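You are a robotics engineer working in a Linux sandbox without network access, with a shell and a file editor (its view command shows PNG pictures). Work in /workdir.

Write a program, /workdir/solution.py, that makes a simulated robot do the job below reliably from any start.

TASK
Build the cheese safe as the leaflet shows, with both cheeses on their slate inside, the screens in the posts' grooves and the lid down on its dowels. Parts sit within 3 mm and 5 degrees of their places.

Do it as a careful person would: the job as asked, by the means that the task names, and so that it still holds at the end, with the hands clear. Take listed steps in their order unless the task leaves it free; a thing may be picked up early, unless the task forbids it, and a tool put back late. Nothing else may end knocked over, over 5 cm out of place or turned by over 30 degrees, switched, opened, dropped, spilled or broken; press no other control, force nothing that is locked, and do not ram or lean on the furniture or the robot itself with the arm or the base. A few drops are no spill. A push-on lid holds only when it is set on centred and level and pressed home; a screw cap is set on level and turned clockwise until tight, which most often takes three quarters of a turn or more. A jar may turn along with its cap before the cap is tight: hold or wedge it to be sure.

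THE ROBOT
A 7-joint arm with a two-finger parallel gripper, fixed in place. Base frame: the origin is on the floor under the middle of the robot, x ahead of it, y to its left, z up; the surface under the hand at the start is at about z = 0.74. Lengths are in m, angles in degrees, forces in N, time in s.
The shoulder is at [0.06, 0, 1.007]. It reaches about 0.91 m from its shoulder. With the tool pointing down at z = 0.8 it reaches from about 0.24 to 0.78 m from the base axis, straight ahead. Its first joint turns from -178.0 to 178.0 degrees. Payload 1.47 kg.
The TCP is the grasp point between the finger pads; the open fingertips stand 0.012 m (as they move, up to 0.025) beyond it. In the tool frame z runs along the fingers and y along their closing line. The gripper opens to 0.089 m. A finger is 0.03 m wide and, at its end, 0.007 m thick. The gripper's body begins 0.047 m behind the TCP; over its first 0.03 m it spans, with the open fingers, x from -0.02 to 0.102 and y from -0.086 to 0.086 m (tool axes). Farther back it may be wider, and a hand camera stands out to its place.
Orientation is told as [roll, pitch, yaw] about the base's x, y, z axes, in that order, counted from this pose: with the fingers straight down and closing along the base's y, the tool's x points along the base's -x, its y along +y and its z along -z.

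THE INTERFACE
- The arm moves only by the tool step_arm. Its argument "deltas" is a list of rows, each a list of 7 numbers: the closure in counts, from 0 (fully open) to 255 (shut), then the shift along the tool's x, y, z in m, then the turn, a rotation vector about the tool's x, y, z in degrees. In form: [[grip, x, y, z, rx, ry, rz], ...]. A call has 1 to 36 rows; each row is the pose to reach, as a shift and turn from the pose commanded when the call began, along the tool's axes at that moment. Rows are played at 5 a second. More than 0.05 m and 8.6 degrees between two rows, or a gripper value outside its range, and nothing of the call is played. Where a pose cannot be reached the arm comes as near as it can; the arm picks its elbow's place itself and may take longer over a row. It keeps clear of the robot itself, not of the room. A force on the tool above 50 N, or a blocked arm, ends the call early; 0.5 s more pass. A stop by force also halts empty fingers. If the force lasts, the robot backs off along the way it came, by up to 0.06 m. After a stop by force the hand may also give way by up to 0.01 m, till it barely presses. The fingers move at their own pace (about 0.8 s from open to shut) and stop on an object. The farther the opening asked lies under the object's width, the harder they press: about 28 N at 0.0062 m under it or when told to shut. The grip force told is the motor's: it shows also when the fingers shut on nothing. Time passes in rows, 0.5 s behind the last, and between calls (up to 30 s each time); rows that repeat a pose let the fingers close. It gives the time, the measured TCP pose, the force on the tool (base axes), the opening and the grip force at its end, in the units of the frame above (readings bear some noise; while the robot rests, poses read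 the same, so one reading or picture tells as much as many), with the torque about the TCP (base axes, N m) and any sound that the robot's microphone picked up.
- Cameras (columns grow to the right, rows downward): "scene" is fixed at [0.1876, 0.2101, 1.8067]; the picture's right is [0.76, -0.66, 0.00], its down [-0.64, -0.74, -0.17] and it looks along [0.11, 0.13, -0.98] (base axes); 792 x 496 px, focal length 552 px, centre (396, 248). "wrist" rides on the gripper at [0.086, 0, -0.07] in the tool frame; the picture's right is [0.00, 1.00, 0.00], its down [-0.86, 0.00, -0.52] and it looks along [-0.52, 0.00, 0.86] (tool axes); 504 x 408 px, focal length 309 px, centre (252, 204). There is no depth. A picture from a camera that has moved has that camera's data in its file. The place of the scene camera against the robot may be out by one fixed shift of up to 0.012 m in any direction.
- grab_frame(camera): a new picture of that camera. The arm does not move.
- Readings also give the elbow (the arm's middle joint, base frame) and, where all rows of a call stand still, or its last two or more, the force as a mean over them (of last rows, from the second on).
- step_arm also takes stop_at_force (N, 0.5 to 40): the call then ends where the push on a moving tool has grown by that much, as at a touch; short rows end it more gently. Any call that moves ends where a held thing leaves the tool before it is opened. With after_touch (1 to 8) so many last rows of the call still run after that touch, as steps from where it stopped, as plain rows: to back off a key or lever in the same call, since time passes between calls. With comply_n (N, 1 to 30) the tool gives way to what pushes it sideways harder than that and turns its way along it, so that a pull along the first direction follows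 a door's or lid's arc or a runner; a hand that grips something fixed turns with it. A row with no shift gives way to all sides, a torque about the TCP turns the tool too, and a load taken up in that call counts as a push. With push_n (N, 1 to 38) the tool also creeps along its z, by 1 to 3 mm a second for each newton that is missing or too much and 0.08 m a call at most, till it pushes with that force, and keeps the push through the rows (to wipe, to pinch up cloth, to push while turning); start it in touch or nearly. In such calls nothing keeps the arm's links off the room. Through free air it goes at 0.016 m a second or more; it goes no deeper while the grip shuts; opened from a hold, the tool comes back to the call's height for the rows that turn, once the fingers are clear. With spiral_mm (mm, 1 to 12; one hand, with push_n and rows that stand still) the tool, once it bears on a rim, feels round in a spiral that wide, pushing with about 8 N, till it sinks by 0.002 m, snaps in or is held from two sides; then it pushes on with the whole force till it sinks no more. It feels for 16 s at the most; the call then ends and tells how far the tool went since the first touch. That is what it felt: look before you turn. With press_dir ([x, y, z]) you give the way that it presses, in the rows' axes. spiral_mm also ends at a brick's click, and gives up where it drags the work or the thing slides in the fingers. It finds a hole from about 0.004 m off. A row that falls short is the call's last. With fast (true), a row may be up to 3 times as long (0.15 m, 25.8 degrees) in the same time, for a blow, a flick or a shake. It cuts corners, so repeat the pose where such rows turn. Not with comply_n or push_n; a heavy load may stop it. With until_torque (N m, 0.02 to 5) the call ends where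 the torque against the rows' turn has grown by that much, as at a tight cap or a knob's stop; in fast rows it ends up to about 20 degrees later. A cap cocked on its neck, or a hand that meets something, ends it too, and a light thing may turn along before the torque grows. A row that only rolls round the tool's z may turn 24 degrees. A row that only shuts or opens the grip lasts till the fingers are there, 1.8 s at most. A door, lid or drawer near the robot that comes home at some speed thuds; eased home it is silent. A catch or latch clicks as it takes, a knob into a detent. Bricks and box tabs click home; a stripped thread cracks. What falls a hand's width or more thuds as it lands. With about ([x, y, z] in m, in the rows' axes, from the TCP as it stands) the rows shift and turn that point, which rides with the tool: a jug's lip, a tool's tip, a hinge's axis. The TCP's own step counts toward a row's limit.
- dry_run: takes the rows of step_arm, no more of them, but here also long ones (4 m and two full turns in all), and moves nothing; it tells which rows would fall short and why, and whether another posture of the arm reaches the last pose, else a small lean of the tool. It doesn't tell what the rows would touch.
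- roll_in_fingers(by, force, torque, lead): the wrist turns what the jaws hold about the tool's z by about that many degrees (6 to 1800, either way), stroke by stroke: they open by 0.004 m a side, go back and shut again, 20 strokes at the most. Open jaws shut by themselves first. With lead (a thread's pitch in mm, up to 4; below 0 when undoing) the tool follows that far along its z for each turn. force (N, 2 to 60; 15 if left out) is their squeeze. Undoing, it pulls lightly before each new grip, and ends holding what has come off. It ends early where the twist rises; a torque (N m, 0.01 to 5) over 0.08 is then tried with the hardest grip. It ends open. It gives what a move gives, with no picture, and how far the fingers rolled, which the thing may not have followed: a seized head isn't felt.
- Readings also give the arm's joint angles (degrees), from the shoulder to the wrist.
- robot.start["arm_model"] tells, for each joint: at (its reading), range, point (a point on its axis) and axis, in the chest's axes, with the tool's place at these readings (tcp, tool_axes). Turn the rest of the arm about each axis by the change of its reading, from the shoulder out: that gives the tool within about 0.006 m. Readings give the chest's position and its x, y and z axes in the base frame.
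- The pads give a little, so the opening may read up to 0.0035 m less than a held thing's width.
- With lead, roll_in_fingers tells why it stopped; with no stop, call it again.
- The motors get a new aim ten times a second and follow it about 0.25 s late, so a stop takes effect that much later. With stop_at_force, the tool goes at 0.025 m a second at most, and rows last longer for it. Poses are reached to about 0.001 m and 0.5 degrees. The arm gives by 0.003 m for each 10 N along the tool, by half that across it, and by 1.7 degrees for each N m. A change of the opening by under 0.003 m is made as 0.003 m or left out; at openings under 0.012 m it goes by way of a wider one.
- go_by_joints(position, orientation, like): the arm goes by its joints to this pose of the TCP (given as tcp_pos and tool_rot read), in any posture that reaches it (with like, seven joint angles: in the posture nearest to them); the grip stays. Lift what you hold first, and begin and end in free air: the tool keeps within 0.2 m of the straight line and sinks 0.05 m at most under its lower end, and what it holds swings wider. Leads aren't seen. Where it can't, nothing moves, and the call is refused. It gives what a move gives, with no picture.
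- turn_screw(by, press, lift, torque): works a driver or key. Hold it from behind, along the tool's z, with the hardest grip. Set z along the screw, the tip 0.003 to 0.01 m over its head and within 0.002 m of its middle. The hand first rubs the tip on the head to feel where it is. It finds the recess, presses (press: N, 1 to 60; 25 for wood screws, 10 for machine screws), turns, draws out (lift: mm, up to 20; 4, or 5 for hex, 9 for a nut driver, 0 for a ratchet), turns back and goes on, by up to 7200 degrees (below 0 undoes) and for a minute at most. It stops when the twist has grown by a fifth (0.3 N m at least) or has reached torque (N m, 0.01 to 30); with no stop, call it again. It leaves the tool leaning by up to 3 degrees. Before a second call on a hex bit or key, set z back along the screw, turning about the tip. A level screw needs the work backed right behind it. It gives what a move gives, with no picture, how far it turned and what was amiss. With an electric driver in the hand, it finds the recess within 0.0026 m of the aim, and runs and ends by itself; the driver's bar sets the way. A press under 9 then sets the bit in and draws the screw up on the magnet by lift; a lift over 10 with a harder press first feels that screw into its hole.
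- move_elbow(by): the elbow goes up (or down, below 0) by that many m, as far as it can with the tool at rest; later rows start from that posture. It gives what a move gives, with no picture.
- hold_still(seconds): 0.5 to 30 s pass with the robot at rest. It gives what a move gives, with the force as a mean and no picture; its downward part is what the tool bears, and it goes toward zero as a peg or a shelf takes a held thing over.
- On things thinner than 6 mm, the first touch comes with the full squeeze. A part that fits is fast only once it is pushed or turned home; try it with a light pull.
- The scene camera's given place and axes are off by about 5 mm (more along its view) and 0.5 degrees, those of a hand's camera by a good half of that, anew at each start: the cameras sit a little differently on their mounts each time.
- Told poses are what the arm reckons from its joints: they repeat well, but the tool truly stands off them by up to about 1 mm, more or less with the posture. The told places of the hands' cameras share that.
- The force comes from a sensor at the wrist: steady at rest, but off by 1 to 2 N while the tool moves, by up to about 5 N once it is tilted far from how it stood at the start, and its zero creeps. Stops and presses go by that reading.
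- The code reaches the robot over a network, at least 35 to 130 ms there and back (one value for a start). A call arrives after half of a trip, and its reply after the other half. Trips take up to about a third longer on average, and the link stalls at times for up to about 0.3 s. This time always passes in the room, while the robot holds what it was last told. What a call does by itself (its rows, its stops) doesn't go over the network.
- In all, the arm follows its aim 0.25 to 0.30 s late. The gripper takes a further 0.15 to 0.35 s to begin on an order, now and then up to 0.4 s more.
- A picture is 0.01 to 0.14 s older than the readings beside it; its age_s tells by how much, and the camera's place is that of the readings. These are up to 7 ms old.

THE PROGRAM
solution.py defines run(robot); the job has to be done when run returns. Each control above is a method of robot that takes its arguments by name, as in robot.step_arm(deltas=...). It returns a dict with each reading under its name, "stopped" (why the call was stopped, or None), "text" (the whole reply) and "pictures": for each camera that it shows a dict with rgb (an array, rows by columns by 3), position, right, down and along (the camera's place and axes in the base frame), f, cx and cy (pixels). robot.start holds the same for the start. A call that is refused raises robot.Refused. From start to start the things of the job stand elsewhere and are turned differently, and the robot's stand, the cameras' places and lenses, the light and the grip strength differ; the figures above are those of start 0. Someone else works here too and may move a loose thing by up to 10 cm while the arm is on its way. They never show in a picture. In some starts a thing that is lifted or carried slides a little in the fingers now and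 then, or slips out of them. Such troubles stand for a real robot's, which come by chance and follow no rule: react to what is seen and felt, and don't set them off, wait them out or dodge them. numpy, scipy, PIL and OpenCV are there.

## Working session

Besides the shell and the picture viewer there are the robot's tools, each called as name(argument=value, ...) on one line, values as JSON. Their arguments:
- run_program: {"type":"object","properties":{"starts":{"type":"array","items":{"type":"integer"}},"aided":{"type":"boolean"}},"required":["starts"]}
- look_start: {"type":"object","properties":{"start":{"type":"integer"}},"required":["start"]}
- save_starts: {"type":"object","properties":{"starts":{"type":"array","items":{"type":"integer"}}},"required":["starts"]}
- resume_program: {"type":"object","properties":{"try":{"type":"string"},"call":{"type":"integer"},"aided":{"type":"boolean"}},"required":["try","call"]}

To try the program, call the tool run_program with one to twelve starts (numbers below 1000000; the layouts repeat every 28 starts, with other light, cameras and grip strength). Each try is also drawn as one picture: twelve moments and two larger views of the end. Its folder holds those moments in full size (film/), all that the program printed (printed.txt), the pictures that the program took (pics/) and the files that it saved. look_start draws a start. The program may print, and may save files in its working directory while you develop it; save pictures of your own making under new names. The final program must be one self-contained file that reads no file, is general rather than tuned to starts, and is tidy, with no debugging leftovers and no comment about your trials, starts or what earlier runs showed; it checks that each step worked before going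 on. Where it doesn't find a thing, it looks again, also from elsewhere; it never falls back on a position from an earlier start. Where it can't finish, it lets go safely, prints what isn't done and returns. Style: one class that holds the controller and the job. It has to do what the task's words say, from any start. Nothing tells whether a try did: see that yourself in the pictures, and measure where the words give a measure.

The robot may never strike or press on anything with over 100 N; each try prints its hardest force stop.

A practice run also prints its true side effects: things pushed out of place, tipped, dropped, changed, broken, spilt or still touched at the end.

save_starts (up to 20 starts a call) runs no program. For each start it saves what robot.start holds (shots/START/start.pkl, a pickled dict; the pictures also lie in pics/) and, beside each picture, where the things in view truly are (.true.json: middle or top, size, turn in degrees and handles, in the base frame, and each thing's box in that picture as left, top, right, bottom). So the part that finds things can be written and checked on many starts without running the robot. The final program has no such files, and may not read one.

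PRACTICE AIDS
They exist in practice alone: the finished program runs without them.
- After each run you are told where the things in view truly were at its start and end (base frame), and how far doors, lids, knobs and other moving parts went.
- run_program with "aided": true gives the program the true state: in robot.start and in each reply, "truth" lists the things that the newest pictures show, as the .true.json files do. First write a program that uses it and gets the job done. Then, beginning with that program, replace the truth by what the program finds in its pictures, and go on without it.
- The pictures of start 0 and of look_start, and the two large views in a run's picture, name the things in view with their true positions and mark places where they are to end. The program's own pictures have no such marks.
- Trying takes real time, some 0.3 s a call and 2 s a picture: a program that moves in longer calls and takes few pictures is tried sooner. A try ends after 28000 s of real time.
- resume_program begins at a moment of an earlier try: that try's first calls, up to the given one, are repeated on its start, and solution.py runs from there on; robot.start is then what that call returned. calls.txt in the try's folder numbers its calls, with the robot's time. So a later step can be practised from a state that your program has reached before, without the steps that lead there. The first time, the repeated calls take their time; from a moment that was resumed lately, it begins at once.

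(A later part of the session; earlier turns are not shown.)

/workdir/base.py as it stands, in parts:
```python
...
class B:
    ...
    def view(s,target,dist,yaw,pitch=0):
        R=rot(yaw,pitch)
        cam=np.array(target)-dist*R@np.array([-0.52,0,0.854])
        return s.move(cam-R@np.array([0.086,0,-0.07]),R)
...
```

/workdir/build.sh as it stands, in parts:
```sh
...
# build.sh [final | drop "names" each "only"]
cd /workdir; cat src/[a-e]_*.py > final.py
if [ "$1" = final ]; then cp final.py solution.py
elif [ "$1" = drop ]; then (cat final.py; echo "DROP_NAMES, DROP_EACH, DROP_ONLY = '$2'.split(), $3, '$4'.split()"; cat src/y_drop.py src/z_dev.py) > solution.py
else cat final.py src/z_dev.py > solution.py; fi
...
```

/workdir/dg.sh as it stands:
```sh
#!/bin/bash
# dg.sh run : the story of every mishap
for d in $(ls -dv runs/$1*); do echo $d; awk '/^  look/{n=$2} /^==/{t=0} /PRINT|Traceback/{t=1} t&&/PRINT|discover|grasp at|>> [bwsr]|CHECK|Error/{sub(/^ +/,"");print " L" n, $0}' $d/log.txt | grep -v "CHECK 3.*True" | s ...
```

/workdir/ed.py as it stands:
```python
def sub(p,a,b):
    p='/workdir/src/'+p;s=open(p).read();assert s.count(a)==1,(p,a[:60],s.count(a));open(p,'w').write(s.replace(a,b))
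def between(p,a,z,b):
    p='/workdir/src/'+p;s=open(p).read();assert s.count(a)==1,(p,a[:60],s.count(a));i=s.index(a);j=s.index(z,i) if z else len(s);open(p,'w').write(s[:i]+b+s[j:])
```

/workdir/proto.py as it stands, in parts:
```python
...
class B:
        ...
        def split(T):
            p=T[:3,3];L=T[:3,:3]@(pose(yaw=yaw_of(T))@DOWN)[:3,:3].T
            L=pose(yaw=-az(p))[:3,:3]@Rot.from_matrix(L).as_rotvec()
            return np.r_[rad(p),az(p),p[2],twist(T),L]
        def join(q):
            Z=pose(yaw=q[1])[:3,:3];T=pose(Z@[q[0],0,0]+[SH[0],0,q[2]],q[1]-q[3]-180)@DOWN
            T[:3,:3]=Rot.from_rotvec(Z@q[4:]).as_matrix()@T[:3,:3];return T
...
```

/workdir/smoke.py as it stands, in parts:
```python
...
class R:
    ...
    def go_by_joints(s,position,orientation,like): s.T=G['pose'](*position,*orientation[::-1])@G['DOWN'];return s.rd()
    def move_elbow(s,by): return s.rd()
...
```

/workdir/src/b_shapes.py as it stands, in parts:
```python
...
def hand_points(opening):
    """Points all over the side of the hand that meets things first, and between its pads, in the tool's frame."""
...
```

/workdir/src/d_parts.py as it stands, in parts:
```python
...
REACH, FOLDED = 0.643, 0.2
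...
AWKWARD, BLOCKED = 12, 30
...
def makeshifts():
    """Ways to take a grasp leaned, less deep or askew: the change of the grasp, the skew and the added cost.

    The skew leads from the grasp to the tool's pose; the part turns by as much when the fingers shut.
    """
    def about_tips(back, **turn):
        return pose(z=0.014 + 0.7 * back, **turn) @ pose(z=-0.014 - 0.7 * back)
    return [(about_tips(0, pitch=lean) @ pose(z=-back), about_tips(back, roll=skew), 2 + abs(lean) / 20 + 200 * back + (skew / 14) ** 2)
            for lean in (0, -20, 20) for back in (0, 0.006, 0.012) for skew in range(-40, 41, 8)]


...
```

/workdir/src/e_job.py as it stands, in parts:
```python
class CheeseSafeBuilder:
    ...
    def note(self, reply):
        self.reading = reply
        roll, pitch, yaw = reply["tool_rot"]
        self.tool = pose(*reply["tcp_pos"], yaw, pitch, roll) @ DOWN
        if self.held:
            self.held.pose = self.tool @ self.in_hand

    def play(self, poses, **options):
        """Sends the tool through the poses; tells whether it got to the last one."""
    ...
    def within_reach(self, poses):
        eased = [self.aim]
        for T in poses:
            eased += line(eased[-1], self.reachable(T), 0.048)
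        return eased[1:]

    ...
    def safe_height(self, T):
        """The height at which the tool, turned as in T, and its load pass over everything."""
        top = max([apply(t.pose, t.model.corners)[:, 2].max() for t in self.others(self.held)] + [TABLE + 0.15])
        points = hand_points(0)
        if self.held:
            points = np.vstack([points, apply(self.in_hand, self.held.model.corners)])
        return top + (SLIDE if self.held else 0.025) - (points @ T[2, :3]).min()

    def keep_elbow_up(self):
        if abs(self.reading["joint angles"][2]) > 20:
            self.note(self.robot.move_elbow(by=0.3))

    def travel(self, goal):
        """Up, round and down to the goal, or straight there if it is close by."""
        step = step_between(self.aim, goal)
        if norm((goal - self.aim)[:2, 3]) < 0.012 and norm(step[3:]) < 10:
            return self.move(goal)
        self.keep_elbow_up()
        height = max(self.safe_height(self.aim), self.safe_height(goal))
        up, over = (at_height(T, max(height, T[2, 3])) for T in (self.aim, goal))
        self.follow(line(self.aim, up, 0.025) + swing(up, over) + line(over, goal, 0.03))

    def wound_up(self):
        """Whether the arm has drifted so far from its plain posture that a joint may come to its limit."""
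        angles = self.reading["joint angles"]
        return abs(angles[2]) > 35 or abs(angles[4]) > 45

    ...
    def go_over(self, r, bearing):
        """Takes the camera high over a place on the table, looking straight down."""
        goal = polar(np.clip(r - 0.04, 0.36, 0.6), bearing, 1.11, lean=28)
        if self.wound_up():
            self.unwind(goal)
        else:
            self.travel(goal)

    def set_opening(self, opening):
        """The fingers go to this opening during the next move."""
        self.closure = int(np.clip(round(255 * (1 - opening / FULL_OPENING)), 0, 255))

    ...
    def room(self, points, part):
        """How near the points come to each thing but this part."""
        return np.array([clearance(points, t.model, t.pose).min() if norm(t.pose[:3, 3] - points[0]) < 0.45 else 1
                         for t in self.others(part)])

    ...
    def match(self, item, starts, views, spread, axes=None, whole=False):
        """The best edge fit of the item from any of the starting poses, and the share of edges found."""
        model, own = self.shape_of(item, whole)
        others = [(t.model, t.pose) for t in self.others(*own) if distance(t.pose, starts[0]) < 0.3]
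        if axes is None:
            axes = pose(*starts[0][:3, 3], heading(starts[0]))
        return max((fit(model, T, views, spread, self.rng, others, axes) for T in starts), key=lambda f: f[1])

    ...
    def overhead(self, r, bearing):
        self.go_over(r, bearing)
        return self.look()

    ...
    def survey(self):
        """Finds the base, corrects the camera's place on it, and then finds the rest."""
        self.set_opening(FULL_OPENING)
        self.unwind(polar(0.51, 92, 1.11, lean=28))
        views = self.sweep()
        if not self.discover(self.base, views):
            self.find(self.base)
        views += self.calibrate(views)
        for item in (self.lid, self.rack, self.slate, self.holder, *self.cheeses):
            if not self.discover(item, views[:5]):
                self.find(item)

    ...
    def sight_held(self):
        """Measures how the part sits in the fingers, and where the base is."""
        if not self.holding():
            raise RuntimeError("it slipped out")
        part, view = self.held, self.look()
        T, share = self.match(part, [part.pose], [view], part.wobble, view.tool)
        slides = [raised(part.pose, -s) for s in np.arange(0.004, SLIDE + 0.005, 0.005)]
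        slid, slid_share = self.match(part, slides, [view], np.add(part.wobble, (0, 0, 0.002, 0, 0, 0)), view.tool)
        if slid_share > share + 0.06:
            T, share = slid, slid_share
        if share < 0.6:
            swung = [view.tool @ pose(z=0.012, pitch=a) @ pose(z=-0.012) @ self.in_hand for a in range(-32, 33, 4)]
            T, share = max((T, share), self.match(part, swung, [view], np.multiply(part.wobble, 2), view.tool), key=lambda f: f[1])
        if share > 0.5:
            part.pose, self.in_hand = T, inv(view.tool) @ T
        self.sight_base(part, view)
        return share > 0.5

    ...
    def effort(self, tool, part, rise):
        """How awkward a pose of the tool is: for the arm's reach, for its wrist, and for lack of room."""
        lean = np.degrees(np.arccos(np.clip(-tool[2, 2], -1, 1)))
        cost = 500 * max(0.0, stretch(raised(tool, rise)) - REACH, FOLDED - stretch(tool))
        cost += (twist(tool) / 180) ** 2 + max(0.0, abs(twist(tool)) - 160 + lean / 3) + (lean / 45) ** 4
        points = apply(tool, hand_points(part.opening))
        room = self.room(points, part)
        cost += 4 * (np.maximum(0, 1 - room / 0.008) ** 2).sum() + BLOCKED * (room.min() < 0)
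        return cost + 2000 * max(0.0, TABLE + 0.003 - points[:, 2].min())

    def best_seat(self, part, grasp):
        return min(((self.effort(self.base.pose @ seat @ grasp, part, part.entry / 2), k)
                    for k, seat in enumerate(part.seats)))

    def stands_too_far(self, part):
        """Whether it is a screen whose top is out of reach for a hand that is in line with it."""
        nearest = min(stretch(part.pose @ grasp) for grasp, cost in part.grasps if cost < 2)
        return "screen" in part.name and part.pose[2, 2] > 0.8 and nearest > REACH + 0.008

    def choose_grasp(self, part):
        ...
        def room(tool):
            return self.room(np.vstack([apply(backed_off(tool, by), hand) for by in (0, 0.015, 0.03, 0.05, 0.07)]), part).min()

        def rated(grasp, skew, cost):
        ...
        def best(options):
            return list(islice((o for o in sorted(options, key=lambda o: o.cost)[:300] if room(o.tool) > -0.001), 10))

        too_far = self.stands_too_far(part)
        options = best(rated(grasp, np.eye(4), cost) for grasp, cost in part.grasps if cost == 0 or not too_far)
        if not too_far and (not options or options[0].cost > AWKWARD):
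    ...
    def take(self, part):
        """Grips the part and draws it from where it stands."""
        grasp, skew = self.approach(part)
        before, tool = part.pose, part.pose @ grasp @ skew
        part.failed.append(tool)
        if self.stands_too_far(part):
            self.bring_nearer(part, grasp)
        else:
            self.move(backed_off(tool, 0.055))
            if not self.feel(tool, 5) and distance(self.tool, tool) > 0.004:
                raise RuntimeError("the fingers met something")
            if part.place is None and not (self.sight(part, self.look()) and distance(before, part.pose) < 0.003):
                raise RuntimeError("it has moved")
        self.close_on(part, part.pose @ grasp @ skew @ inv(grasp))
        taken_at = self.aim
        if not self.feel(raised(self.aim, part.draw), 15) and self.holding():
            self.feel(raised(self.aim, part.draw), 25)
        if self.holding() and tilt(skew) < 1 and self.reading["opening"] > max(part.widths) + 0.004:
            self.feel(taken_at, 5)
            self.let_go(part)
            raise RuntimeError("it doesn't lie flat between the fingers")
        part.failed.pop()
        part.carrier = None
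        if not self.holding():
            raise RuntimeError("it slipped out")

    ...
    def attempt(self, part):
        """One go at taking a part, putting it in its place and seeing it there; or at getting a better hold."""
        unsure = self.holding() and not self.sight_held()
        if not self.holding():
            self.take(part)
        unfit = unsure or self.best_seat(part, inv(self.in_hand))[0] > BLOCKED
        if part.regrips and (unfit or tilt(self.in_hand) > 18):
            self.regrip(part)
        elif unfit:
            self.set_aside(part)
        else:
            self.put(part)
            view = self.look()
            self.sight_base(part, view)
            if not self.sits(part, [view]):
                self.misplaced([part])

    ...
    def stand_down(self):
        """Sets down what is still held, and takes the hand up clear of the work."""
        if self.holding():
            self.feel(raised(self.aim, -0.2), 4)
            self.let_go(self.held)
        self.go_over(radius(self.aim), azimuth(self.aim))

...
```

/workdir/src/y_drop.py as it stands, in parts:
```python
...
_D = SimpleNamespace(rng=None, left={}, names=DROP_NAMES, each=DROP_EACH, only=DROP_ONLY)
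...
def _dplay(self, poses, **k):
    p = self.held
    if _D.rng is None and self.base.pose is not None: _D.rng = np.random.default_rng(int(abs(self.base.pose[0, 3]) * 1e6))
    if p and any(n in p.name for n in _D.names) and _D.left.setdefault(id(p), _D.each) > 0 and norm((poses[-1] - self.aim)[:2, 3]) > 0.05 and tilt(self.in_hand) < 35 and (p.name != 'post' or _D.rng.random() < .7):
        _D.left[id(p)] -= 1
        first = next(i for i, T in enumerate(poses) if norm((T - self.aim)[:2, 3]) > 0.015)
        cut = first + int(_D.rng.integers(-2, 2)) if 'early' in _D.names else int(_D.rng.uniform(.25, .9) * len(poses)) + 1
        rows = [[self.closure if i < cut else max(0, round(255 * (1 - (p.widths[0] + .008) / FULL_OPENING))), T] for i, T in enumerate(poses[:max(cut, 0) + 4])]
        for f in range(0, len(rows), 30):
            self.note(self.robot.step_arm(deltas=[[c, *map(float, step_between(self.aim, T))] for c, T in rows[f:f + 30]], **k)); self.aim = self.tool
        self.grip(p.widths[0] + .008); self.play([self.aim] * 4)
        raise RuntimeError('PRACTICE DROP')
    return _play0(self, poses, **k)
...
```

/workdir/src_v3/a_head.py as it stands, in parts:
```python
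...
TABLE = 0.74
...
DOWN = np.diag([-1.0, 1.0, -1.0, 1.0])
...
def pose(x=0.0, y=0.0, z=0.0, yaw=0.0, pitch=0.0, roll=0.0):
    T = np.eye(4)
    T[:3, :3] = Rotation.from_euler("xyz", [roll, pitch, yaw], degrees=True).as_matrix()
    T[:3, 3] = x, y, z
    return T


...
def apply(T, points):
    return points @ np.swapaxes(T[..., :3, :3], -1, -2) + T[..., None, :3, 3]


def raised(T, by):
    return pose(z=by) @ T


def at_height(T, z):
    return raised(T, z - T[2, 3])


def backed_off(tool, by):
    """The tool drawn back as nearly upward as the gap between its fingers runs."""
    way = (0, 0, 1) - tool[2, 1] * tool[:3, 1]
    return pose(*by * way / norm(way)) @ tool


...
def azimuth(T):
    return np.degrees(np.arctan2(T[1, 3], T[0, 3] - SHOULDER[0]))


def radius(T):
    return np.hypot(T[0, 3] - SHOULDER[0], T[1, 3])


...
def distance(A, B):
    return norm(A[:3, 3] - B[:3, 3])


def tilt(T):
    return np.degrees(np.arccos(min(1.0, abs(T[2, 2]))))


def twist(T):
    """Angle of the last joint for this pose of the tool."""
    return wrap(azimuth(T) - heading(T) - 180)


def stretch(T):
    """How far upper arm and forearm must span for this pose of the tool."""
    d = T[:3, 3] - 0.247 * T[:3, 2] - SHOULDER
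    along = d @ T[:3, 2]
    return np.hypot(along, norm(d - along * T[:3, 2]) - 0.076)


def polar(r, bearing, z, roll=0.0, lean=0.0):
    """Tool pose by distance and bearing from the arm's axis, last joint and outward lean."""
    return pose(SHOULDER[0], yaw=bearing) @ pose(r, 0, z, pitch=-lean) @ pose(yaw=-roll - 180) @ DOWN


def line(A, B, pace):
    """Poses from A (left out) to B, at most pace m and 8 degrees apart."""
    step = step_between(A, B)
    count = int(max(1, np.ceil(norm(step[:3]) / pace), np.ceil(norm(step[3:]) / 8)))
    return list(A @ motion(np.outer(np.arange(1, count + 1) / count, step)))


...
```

```bash
cd /workdir && cat > /tmp/e4.py <<'EOF'
import sys; sys.path.insert(0,'/workdir')
from ed import *
J,D,B='e_job.py','d_parts.py','b_shapes.py'
sub(D,'for back in (0, 0.006, 0.012)','for back in (0, 0.006, 0.012, 0.016)')
sub(J,'distance(self.tool, tool) > 0.004','distance(self.tool, tool) > 0.007')
sub(J,'''            return self.room(np.vstack([apply(backed_off(tool, by), hand) for by in (0, 0.015, 0.03, 0.05, 0.07)]), part).min()
''','''            points = np.vstack([apply(backed_off(tool, by), hand) for by in (0, 0.015, 0.03, 0.05, 0.07)])
            return min(points[:, 2].min() - TABLE, *self.room(points, part))
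''')
sub(J,'''        cost = 500 * max(0.0, stretch(raised(tool, rise)) - REACH, FOLDED - stretch(tool))
''','''        sideways = np.degrees(np.arcsin((pose(yaw=-azimuth(tool)) @ tool)[1, 2]))
        cost = 500 * max(0.0, stretch(raised(tool, rise)) - REACH, FOLDED - stretch(tool)) + (sideways / 35) ** 4
''')
sub(J,'''        self.keep_elbow_up()
        height =''','''        self.keep_elbow_up()
        if self.wound_up(40 if self.held else 35):
            self.unwind(over_table(radius(goal), azimuth(goal)))
        height =''')
between(J,'    def wound_up(','    def set_opening(','''    def wound_up(self, limit):
        """Whether the arm has drifted so far from its plain posture that a joint may come to its end."""
        angles = self.reading["joint angles"]
        return abs(angles[2]) > limit or abs(angles[4]) > limit + 10

    def unwind(self, T):
        """Goes up, and then by the joints to a pose high over the table, ending in the plain posture."""
        if not any(self.play(self.within_reach(line(self.aim, at_height(self.aim, 1.09), 0.03)))
                   or self.tool[2, 3] > self.safe_height(self.tool) for _ in range(6)):
            raise RuntimeError("the hand can't be raised")
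        angles = Rotation.from_matrix((T @ DOWN)[:3, :3]).as_euler("xyz", degrees=True)
        self.note(self.robot.go_by_joints(position=T[:3, 3].tolist(), orientation=angles.tolist(),
                                          like=[float(azimuth(T)), 10, 0, 90, 0, 80, float(twist(T))]))
        self.aim = self.tool

''')
sub(J,'''        self.go_over(r, bearing)
''','''        self.travel(over_table(r - 0.04, bearing))
''')
sub(J,'''            if self.wound_up():
                self.go_over(radius(part.pose), azimuth(part.pose))
''','')
sub(J,'self.go_over(radius(self.aim), azimuth(self.aim))','self.travel(over_table(radius(self.aim), azimuth(self.aim)))')
sub(J,'self.unwind(polar(0.51, 92, 1.11, lean=28))','self.unwind(over_table(0.51, 92))')
sub('a_head.py','''def line(A, B''','''def over_table(r, bearing):
    """A pose of the tool high over the table, in which the camera looks straight down."""
    return polar(np.clip(r, 0.36, 0.6), bearing, 1.11, lean=28)


def line(A, B''')
sub(J,'''            swung = [view.tool @ pose(z=0.012, pitch=a) @ pose(z=-0.012) @ self.in_hand for a in range(-32, 33, 4)]
            T, share = max((T, share), self.match(part, swung, [view], np.multiply(part.wobble, 2), view.tool), key=lambda f: f[1])
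''','''            swung = [view.tool @ pose(z=0.012, pitch=angle) @ pose(z=slide - 0.012) @ self.in_hand
                     for angle in range(-36, 37, 4) for slide in (0, 0.008, 0.016)]
            spread = np.maximum(part.wobble, (0.003, 0.001, 0.003, 0.6, 2, 1))
            T, share = max((T, share), self.match(part, swung, [view], spread, view.tool), key=lambda f: f[1])
''')
sub(J,'''        unfit = unsure or self.best_seat(part, inv(self.in_hand))[0] > BLOCKED
        if part.regrips and (unfit or tilt(self.in_hand) > 18):
''','''        hold = inv(self.in_hand)
        unfit = unsure or self.best_seat(part, hold)[0] > BLOCKED
        if part.regrips and (unfit or tilt(hold) > 18 or abs(hold[0, 3]) > 0.012):
''')
EOF
python /tmp/e4.py && ./build.sh && cat w5.py | head -30 && python w5.py 041_start63:41 041_start62:54 041_start61:41 2>&1 | tail -12; echo J3 while holding in normal runs:; grep -h "^  look.*gf=[1-9]" runs/03[678]*/log.txt | sed 's/.*J3=-\?\([0-9]*\).*/\1/' | sort -n | awk '{a[NR]=$1} END{print NR, a[int(NR*.5)], a[int(NR*.9)], a[int(NR*.97)], a[NR]}'; grep -c unwind runs/038*/log.txt | cut -d: -f2 | xargs
```

```text
1464 final.py
from w1 import *
C=[('028_start13',38),('025_start3',56),('025_start23',61),('027_start40',70),('029_start15',76),('029_start15',122),('029_start40',111),('029_start40',140),('029_start40',145)]
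if len(sys.argv)>1: C=[(a.split(':')[0],int(a.split(':')[1])) for a in sys.argv[1:]]
for r,n in C:
    d='runs/'+r
    name,ns=min(cases(d),key=lambda c:abs(c[1][0]-n))
    b,it,vs=setup(d,name,ns);t0=time.time()
    b.things=[t for t in b.things if t is it or t.pose[2,3]<0.89]
    ok=b.discover(it,vs,it.pose);e,t=err(b,it,it.pose,vs);print(r,name,ns,ok,e,'tilt',round(tilt(it.pose)),t['tilt'],f'{time.time()-t0:.0f}s');t0=time.time()
    b.aim=b.tool=vs[-1].tool
    try:
        g,k=b.choose_grasp(it);T=it.pose@g@k
        print('   grasp',(g[:3,3]*1000).round(),f'tilt {tilt(g):.0f} skew {tilt(k):.0f} lean {tilt(T):.0f} effort {b.effort(T,it,.01):.1f} room {b.room(apply(T,hand_points(it.opening)),it).min()*1000:.1f} back {b.room(apply(backed_off(T,.07),hand_points(it.opening)),it).min()*1000:.1f} seat {b.best_seat(it,g)[0]:.1f}',b.stands_too_far(it),f'{time.time()-t0:.0f}s')
    except LookupError as e: print('  ',e,f'{time.time()-t0:.0f}s')
041_start63 short screen [39, 40, 41] True [-1.2 -0.3  0.3] tilt 22 22 4s
   the hand can't get at the short screen 0s
041_start62 short screen [52, 53, 54] True [1.5 0.4 1.3] tilt 90 90 10s
   grasp [ 37.   0. 130.] tilt 25 skew 24 lean 61 effort 3.8 room 10.9 back 38.8 seat 0.5 False 8s
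041_start61 short screen [39, 40, 41] True [0.9 0.2 0.7] tilt 89 90 9s
   the hand can't get at the short screen 13s
J3 while holding in normal runs:
580 11 28 33 55
1 3 3 2 6 3 3 2 4 2 4 3
```

```bash
cd /workdir && cat > /tmp/e5.py <<'EOF'
import sys; sys.path.insert(0,'/workdir')
from ed import *
J,D,B='e_job.py','d_parts.py','b_shapes.py'
between(J,'    def keep_elbow_up(','    def travel(','''    def mind_posture(self, goal):
        """Keeps the arm from drifting so far from its plain posture that a joint may come to its limit."""
        angles = np.abs(self.reading["joint angles"])
        if max(angles[2], angles[4] - 10) > (50 if self.held else 38):
            self.unwind(over_table(radius(goal), azimuth(goal)))
        elif angles[2] > 20:
            self.note(self.robot.move_elbow(by=0.3))

''')
sub(J,'''        self.keep_elbow_up()
        if self.wound_up(40 if self.held else 35):
            self.unwind(over_table(radius(goal), azimuth(goal)))
''','''        self.mind_posture(goal)
''')
between(J,'    def wound_up(','    def unwind(','')
sub(J,'''            return list(islice((o for o in sorted(options, key=lambda o: o.cost)[:300] if room(o.tool) > -0.001), 10))

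        too_far = self.stands_too_far(part)
''','''            ranked = sorted(options, key=lambda o: o.cost)[:300]
            return list(islice((o for o in ranked if too_far or room(o.tool) > -0.001), 10))

''')
sub(J,'''hand_points(part.opening)

        def room(''','''hand_points(part.opening)
        too_far = self.stands_too_far(part)

        def room(''')
s=open('src/z_dev.py').read(); s='\n'.join(l for l in s.split('\n') if 'keep_elbow_up' not in l); open('src/z_dev.py','w').write(s)
sub('y_drop.py',"_D.left.setdefault(id(p), _D.each) > 0","_D.left.setdefault(id(p), _D.each) > 0 and not p.failed[1:]")
EOF
python /tmp/e5.py && ./build.sh && python w5.py 041_start63:41 && python smoke.py 16 2>&1 | tail -1; ./build.sh drop "screen early" 1 "post screen"
```

```text
1462 final.py
041_start63 short screen [39, 40, 41] True [-1.2 -0.3  0.3] tilt 22 22 5s
   grasp [  0.   0. 102.] tilt 0 skew 0 lean 22 effort 75.6 room -2.7 back 35.7 seat 0.1 True 0s
smoke ok 17
1462 final.py
```

run_program(starts=[55,62,63,64], aided=true)

```text
start 55: the program ran to its end; ended at 414 s after 193 calls; force stops 0; side effects: none; picture: runs/042_start55/film.png
truly, at the start (base frame, m): cheese safe base middle [0.444, 0.266, 0.75], turned 35.0 degrees; grooved post middle [0.153, 0.501, 0.818], turned -61.0 degrees; grooved post middle [0.181, 0.45, 0.818], turned -61.0 degrees; grooved post middle [0.208, 0.399, 0.818], turned -61.0 degrees; grooved post middle [0.236, 0.348, 0.818], turned -61.0 degrees; short screen middle [0.323, 0.544, 0.805], turned -38.0 degrees; short screen middle [0.348, 0.575, 0.805], turned -38.0 degrees; long screen middle [0.372, 0.607, 0.805], turned -38.0 degrees; long screen middle [0.396, 0.639, 0.805], turned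 -38.0 degrees; cheese slate middle [0.479, 0.038, 0.775], turned -58.0 degrees; round cheese middle [0.371, 0.098, 0.755], turned 34.0 degrees; square cheese middle [0.53, -0.085, 0.753], turned -175.0 degrees; cheese safe lid middle [0.699, 0.071, 0.762], turned 22.0 degrees
truly, at the end (base frame, m): cheese safe base middle [0.443, 0.266, 0.75], turned 35.0 degrees; grooved post middle [0.336, 0.27, 0.818], turned -55.0 degrees; grooved post middle [0.411, 0.163, 0.818], turned -145.0 degrees; grooved post middle [0.475, 0.368, 0.818], turned -145.0 degrees; grooved post middle [0.55, 0.262, 0.818], turned 35.0 degrees; short screen middle [0.512, 0.315, 0.817], turned 125.0 degrees; short screen middle [0.344, 0.402, 0.743], turned 26.0 degrees; long screen middle [0.372, 0.607, 0.805], turned -38.0 degrees; long screen middle [0.396, 0.639, 0.805], turned -38.0 degrees; cheese slate middle [0.479, 0.038, 0.775], turned -58.0 degrees; round cheese middle [0.371, 0.098, 0.755], turned 34.0 degrees; square cheese middle [0.53, -0.085, 0.753], turned -175.0 degrees; cheese safe lid middle [0.699, 0.071, 0.762], turned 22.0 degrees; cheese safe leaflet middle [0.73, 0.467, 0.873], turned -58.0 degrees; screen holder middle [0.36, 0.591, 0.754], turned -38.0 degrees; post holder middle [0.194, 0.425, 0.75], turned -61.0 degrees
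short screen: PRACTICE DROP; trying again
short screen: PRACTICE DROP; trying again
Stopped: the hand can't get at the short screen.
Not in place: slate, round cheese, square cheese, short screen, long screen, long screen, lid

start 62: the program ran to its end; ended at 332 s after 150 calls; force stops 0; side effects: none; picture: runs/042_start62/film.png
truly, at the start (base frame, m): cheese safe base middle [0.46, 0.313, 0.75], turned -155.0 degrees; grooved post middle [0.116, 0.541, 0.818], turned -46.0 degrees; grooved post middle [0.156, 0.499, 0.818], turned -46.0 degrees; grooved post middle [0.196, 0.457, 0.818], turned -46.0 degrees; grooved post middle [0.236, 0.416, 0.818], turned -46.0 degrees; short screen middle [0.252, 0.538, 0.805], turned -49.0 degrees; short screen middle [0.283, 0.564, 0.805], turned -49.0 degrees; long screen middle [0.313, 0.59, 0.805], turned -49.0 degrees; long screen middle [0.343, 0.616, 0.805], turned -49.0 degrees; cheese slate middle [0.474, 0.075, 0.775], turned -55.0 degrees; round cheese middle [0.553, -0.107, 0.755], turned 106.0 degrees; square cheese middle [0.588, -0.037, 0.753], turned 137.0 degrees; cheese safe lid middle [0.699, 0.132, 0.762], turned -72.0 degrees; post holder middle [0.176, 0.478, 0.75], turned -46.0 degrees; screen holder middle [0.298, 0.577, 0.754], turned -49.0 degrees
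truly, at the end (base frame, m): cheese safe base middle [0.46, 0.312, 0.75], turned -155.0 degrees; grooved post middle [0.41, 0.218, 0.818], turned -65.0 degrees; grooved post middle [0.355, 0.335, 0.818], turned -155.0 degrees; grooved post middle [0.564, 0.289, 0.818], turned -155.0 degrees; grooved post middle [0.509, 0.407, 0.818], turned -155.0 degrees; short screen middle [0.394, 0.451, 0.798], turned 120.0 degrees; short screen middle [0.283, 0.564, 0.805], turned -49.0 degrees; long screen middle [0.313, 0.59, 0.805], turned -49.0 degrees; long screen middle [0.343, 0.616, 0.805], turned -49.0 degrees; cheese slate middle [0.474, 0.075, 0.775], turned -55.0 degrees; round cheese middle [0.553, -0.107, 0.755], turned 106.0 degrees; square cheese middle [0.588, -0.037, 0.753], turned 137.0 degrees; cheese safe lid middle [0.699, 0.132, 0.762], turned -72.0 degrees; cheese safe leaflet middle [0.567, 0.577, 0.873], turned -51.0 degrees; screen holder middle [0.298, 0.577, 0.754], turned -49.0 degrees; post holder middle [0.176, 0.478, 0.75], turned -46.0 degrees
short screen: PRACTICE DROP; trying again
Stopped: it found no way there; nothing moved.
Not in place: slate, round cheese, square cheese, short screen, short screen, long screen, long screen, lid

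start 63: the program ran to its end; ended at 668 s after 284 calls; force stops 2, the hardest at 57 N; side effects: safe short is still touched; picture: runs/042_start63/film.png
truly, at the start (base frame, m): cheese safe base middle [0.367, 0.481, 0.75], turned 5.0 degrees; grooved post middle [-0.01, 0.614, 0.818], turned -46.0 degrees; grooved post middle [0.03, 0.572, 0.818], turned -46.0 degrees; grooved post middle [0.07, 0.53, 0.818], turned -46.0 degrees; grooved post middle [0.11, 0.488, 0.818], turned -46.0 degrees; short screen middle [0.109, 0.677, 0.805], turned -51.0 degrees; short screen middle [0.141, 0.702, 0.805], turned -51.0 degrees; long screen middle [0.172, 0.727, 0.805], turned -51.0 degrees; long screen middle [0.203, 0.752, 0.805], turned -51.0 degrees; cheese slate middle [0.427, 0.216, 0.775], turned -43.0 degrees; round cheese middle [0.408, 0.107, 0.755], turned 138.0 degrees; square cheese middle [0.504, 0.055, 0.753], turned -42.0 degrees; cheese safe lid middle [0.632, 0.267, 0.762], turned -136.0 degrees
truly, at the end (base frame, m): cheese safe base middle [0.367, 0.481, 0.75], turned 5.0 degrees; grooved post middle [0.287, 0.41, 0.818], turned 4.0 degrees; grooved post middle [0.457, 0.423, 0.818], turned -176.0 degrees; grooved post middle [0.277, 0.539, 0.818], turned -85.0 degrees; grooved post middle [0.446, 0.553, 0.818], turned -85.0 degrees; short screen middle [0.452, 0.488, 0.817], turned -85.0 degrees; short screen middle [0.142, 0.25, 0.743], turned -64.0 degrees; long screen middle [0.172, 0.727, 0.805], turned -51.0 degrees; long screen middle [0.203, 0.752, 0.805], turned -51.0 degrees; cheese slate middle [0.427, 0.216, 0.775], turned -43.0 degrees; round cheese middle [0.408, 0.107, 0.755], turned 138.0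 degrees; square cheese middle [0.504, 0.055, 0.753], turned -42.0 degrees; cheese safe lid middle [0.632, 0.267, 0.762], turned -136.0 degrees
short screen: PRACTICE DROP; trying again
short screen: the arm was stopped (stopped in row 20: the force on the tool passed its limit at 57 N (the readings are from after the stop); the commanded pose is now the measured one); trying again
short screen: the arm was stopped (stopped in row 2: the force on the tool passed its limit at 57 N (the readings are from after the stop); the commanded pose is now the measured one); trying again
short screen: the fingers met something; trying again
short screen: PRACTICE DROP; trying again
short screen: the fingers didn't get it; trying again
Stopped: the hand can't get at the short screen.
Not in place: slate, round cheese, square cheese, short screen, long screen, long screen, lid

start 64: the program ran to its end; ended at 754 s after 343 calls; force stops 0; side effects: safe long on the floor; picture: runs/042_start64/film.png
truly, at the start (base frame, m): cheese safe base middle [0.482, 0.165, 0.75], turned -93.0 degrees; grooved post middle [0.305, 0.534, 0.818], turned -86.0 degrees; grooved post middle [0.309, 0.476, 0.818], turned -86.0 degrees; grooved post middle [0.312, 0.418, 0.818], turned -86.0 degrees; grooved post middle [0.316, 0.36, 0.818], turned -86.0 degrees; short screen middle [0.435, 0.492, 0.805], turned -93.0 degrees; short screen middle [0.475, 0.49, 0.805], turned -93.0 degrees; long screen middle [0.515, 0.488, 0.805], turned -93.0 degrees; long screen middle [0.555, 0.486, 0.805], turned -93.0 degrees; cheese slate middle [0.392, -0.046, 0.775], turned -165.0 degrees; round cheese middle [0.453, -0.167, 0.755], turned 28.0 degrees; square cheese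 middle [0.442, -0.253, 0.753], turned -101.0 degrees; cheese safe lid middle [0.615, -0.128, 0.762], turned 9.0 degrees
truly, at the end (base frame, m): cheese safe base middle [0.482, 0.165, 0.75], turned -93.0 degrees; grooved post middle [0.412, 0.084, 0.818], turned -93.0 degrees; grooved post middle [0.421, 0.254, 0.818], turned 177.0 degrees; grooved post middle [0.543, 0.077, 0.818], turned 176.0 degrees; grooved post middle [0.551, 0.247, 0.818], turned 177.0 degrees; short screen middle [0.486, 0.25, 0.817], turned -3.0 degrees; short screen middle [0.477, 0.08, 0.817], turned 177.0 degrees; long screen middle [0.547, 0.163, 0.817], turned 87.0 degrees; cheese slate middle [0.392, -0.046, 0.775], turned -165.0 degrees; round cheese middle [0.453, -0.167, 0.755], turned 28.0 degrees; square cheese middle [0.442, -0.253, 0.753], turned -101.0 degrees; cheese safe lid middle [0.615, -0.128, 0.762], turned 9.0 degrees
short screen: PRACTICE DROP; trying again
short screen: PRACTICE DROP; trying again
long screen: PRACTICE DROP; trying again
long screen: PRACTICE DROP; trying again
Stopped: the long screen is nowhere to be seen.
Not in place: slate, round cheese, square cheese, long screen, lid
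```

```bash
cd /workdir; ./dg.sh 042 110 | grep -v "discover base\|Not in place" | sed 's/ screen//; s/discover/D/; s/PRACTICE //'
```

```text
runs/042_start55
 L40 short: DROP
 L44 D short True ([0.383, 0.415, 0.797], 173, 90, 'vs [-0.3 0.7 0.2] yaw 0.2 tilt 90')
 L44 grasp at [-0. -0. -2.] tilt 25 skew 0 lean 66 effort 7.59 seat 0.60
 L45 >> regrip short
 L49 CHECK 1 short True [-1.8 0.3 0. 0.1 0.4 0.1]
 L53 short: DROP
 L57 D short True ([0.319, 0.454, 0.745], -90, 90, 'vs [0.1 1. 1.9] yaw -25.6 tilt 90')
 L57 Stopped: the hand can't get at the short.
runs/042_start62
 L37 short: DROP
 L41 D short True ([0.166, 0.464, 0.764], -56, 85, 'vs [ 2.1 -0.2 0.8] yaw -5.8 tilt 95')
 L41 grasp at [-72. 0. 85.] tilt 90 skew 40 lean 51 effort 4.04 seat 132.56
 L42 >> regrip short
 L43 >> regrip short
 L43 Stopped: it found no way there; nothing moved.
runs/042_start63
 L37 short: DROP
 L41 D short True ([0.074, 0.565, 0.764], -74, 90, 'vs [-1.5 0.1 1. ] yaw -24.6 tilt 90')
 L41 grasp at [ 30. 0. 131.] tilt 0 skew 32 lean 58 effort 6.27 seat 0.06
 L41 short:  row 20: the force on the tool passed its limit at 57 N (the readings are from after the st
 L45 D short True ([0.149, 0.479, 0.764], 56, 90, 'vs [-1.2 -0.1 1.2] yaw 14.6 tilt 90')
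 L45 grasp at [-30. -0. -18.] tilt 0 skew 32 lean 58 effort 6.32 seat 0.06
 L46 short:  row 2: the force on the tool passed its limit at 57 N (the readings are from after the sto
 L50 D short True ([0.149, 0.48, 0.765], -146, 89, 'vs [-1.5 0.7 1.1] yaw -6.5 tilt 90')
 L50 grasp at [ 23. -0. -17.] tilt 25 skew 24 lean 65 effort 7.25 seat 0.88
 L51 short: the fingers met something
 L55 D short True ([0.074, 0.565, 0.763], -161, 89, 'vs [-1.3 0.8 1.2] yaw -22.0 tilt 90')
 L55 grasp at [ 30. 0. 131.] tilt 0 skew 32 lean 57 effort 6.98 seat 0.07
 L56 >> regrip short
 L60 CHECK 1 short True [ 0.3 -0.6 0.9 -0.1 0.3 0.1]
 L64 short: DROP
 L68 D short True ([0.27, 0.476, 0.793], -54, 90, 'vs [-0.8 0.4 0.6] yaw -0.3 tilt 90')
 L68 grasp at [60. 0. 85.] tilt 90 skew 0 lean 30 effort 0.94 seat 107.42
 L69 >> regrip short
 L70 >> regrip short
 L70 short: the fingers didn't get it
 L74 D short True ([0.09, 0.225, 0.744], 164, 90, 'vs [-0.9 0.1 0.8] yaw -41.6 tilt 90')
 L74 Stopped: the hand can't get at the short.
runs/042_start64
 L38 short: DROP
 L42 D short True ([0.433, 0.493, 0.775], -97, 85, 'vs [-0.4 1.1 1.4] yaw -4.1 tilt 95')
 L42 grasp at [-66. 0. 57.] tilt 90 skew 40 lean 50 effort 1.76 seat 146.12
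 L43 >> regrip short
 L44 >> regrip short
 L49 CHECK 1 short True [-0.6 0.5 1.5 0.1 -0.2 0.1]
 L53 short: DROP
 L57 D short True ([0.588, 0.3, 0.761], 174, 87, 'vs [0.5 0.5 1.4] yaw 37.8 tilt 87')
 L57 grasp at [ -0. -0. -14.] tilt 0 skew 40 lean 47 effort 3.63 seat 0.01
 L63 CHECK 1 short True [ 0.7 0.8 -0.3 -0. -0.1 -0. ]
 L67 long: DROP
 L71 D long True ([0.514, 0.431, 0.763], 103, 26, 'vs [0.3 0.7 0.1] yaw 6.3 tilt 26')
 L71 grasp at [-50. 0. 115.] tilt 0 skew 0 lean 26 effort 0.70 seat 0.13
 L72 >> regrip long
 L76 CHECK 1 long True [-0.1 0.3 -0.5 0.1 0.1 0. ]
 L80 long: DROP
 L84 D long False ([0.499, 0.365, 0.925], -92, 0, 'vs [-48.2 201.5 164.6] yaw 0.5 tilt 0')
 L91 D long False ([0.499, 0.365, 0.925], -92, 0, 'vs [-48.2 201.5 164.6] yaw 0.5 tilt 0')
 L98 D long False ([0.499, 0.365, 0.925], -92, 0, 'vs [-48.2 201.5 164.6] yaw 0.5 tilt 0')
 L98 Stopped: the long is nowhere to be seen.
```

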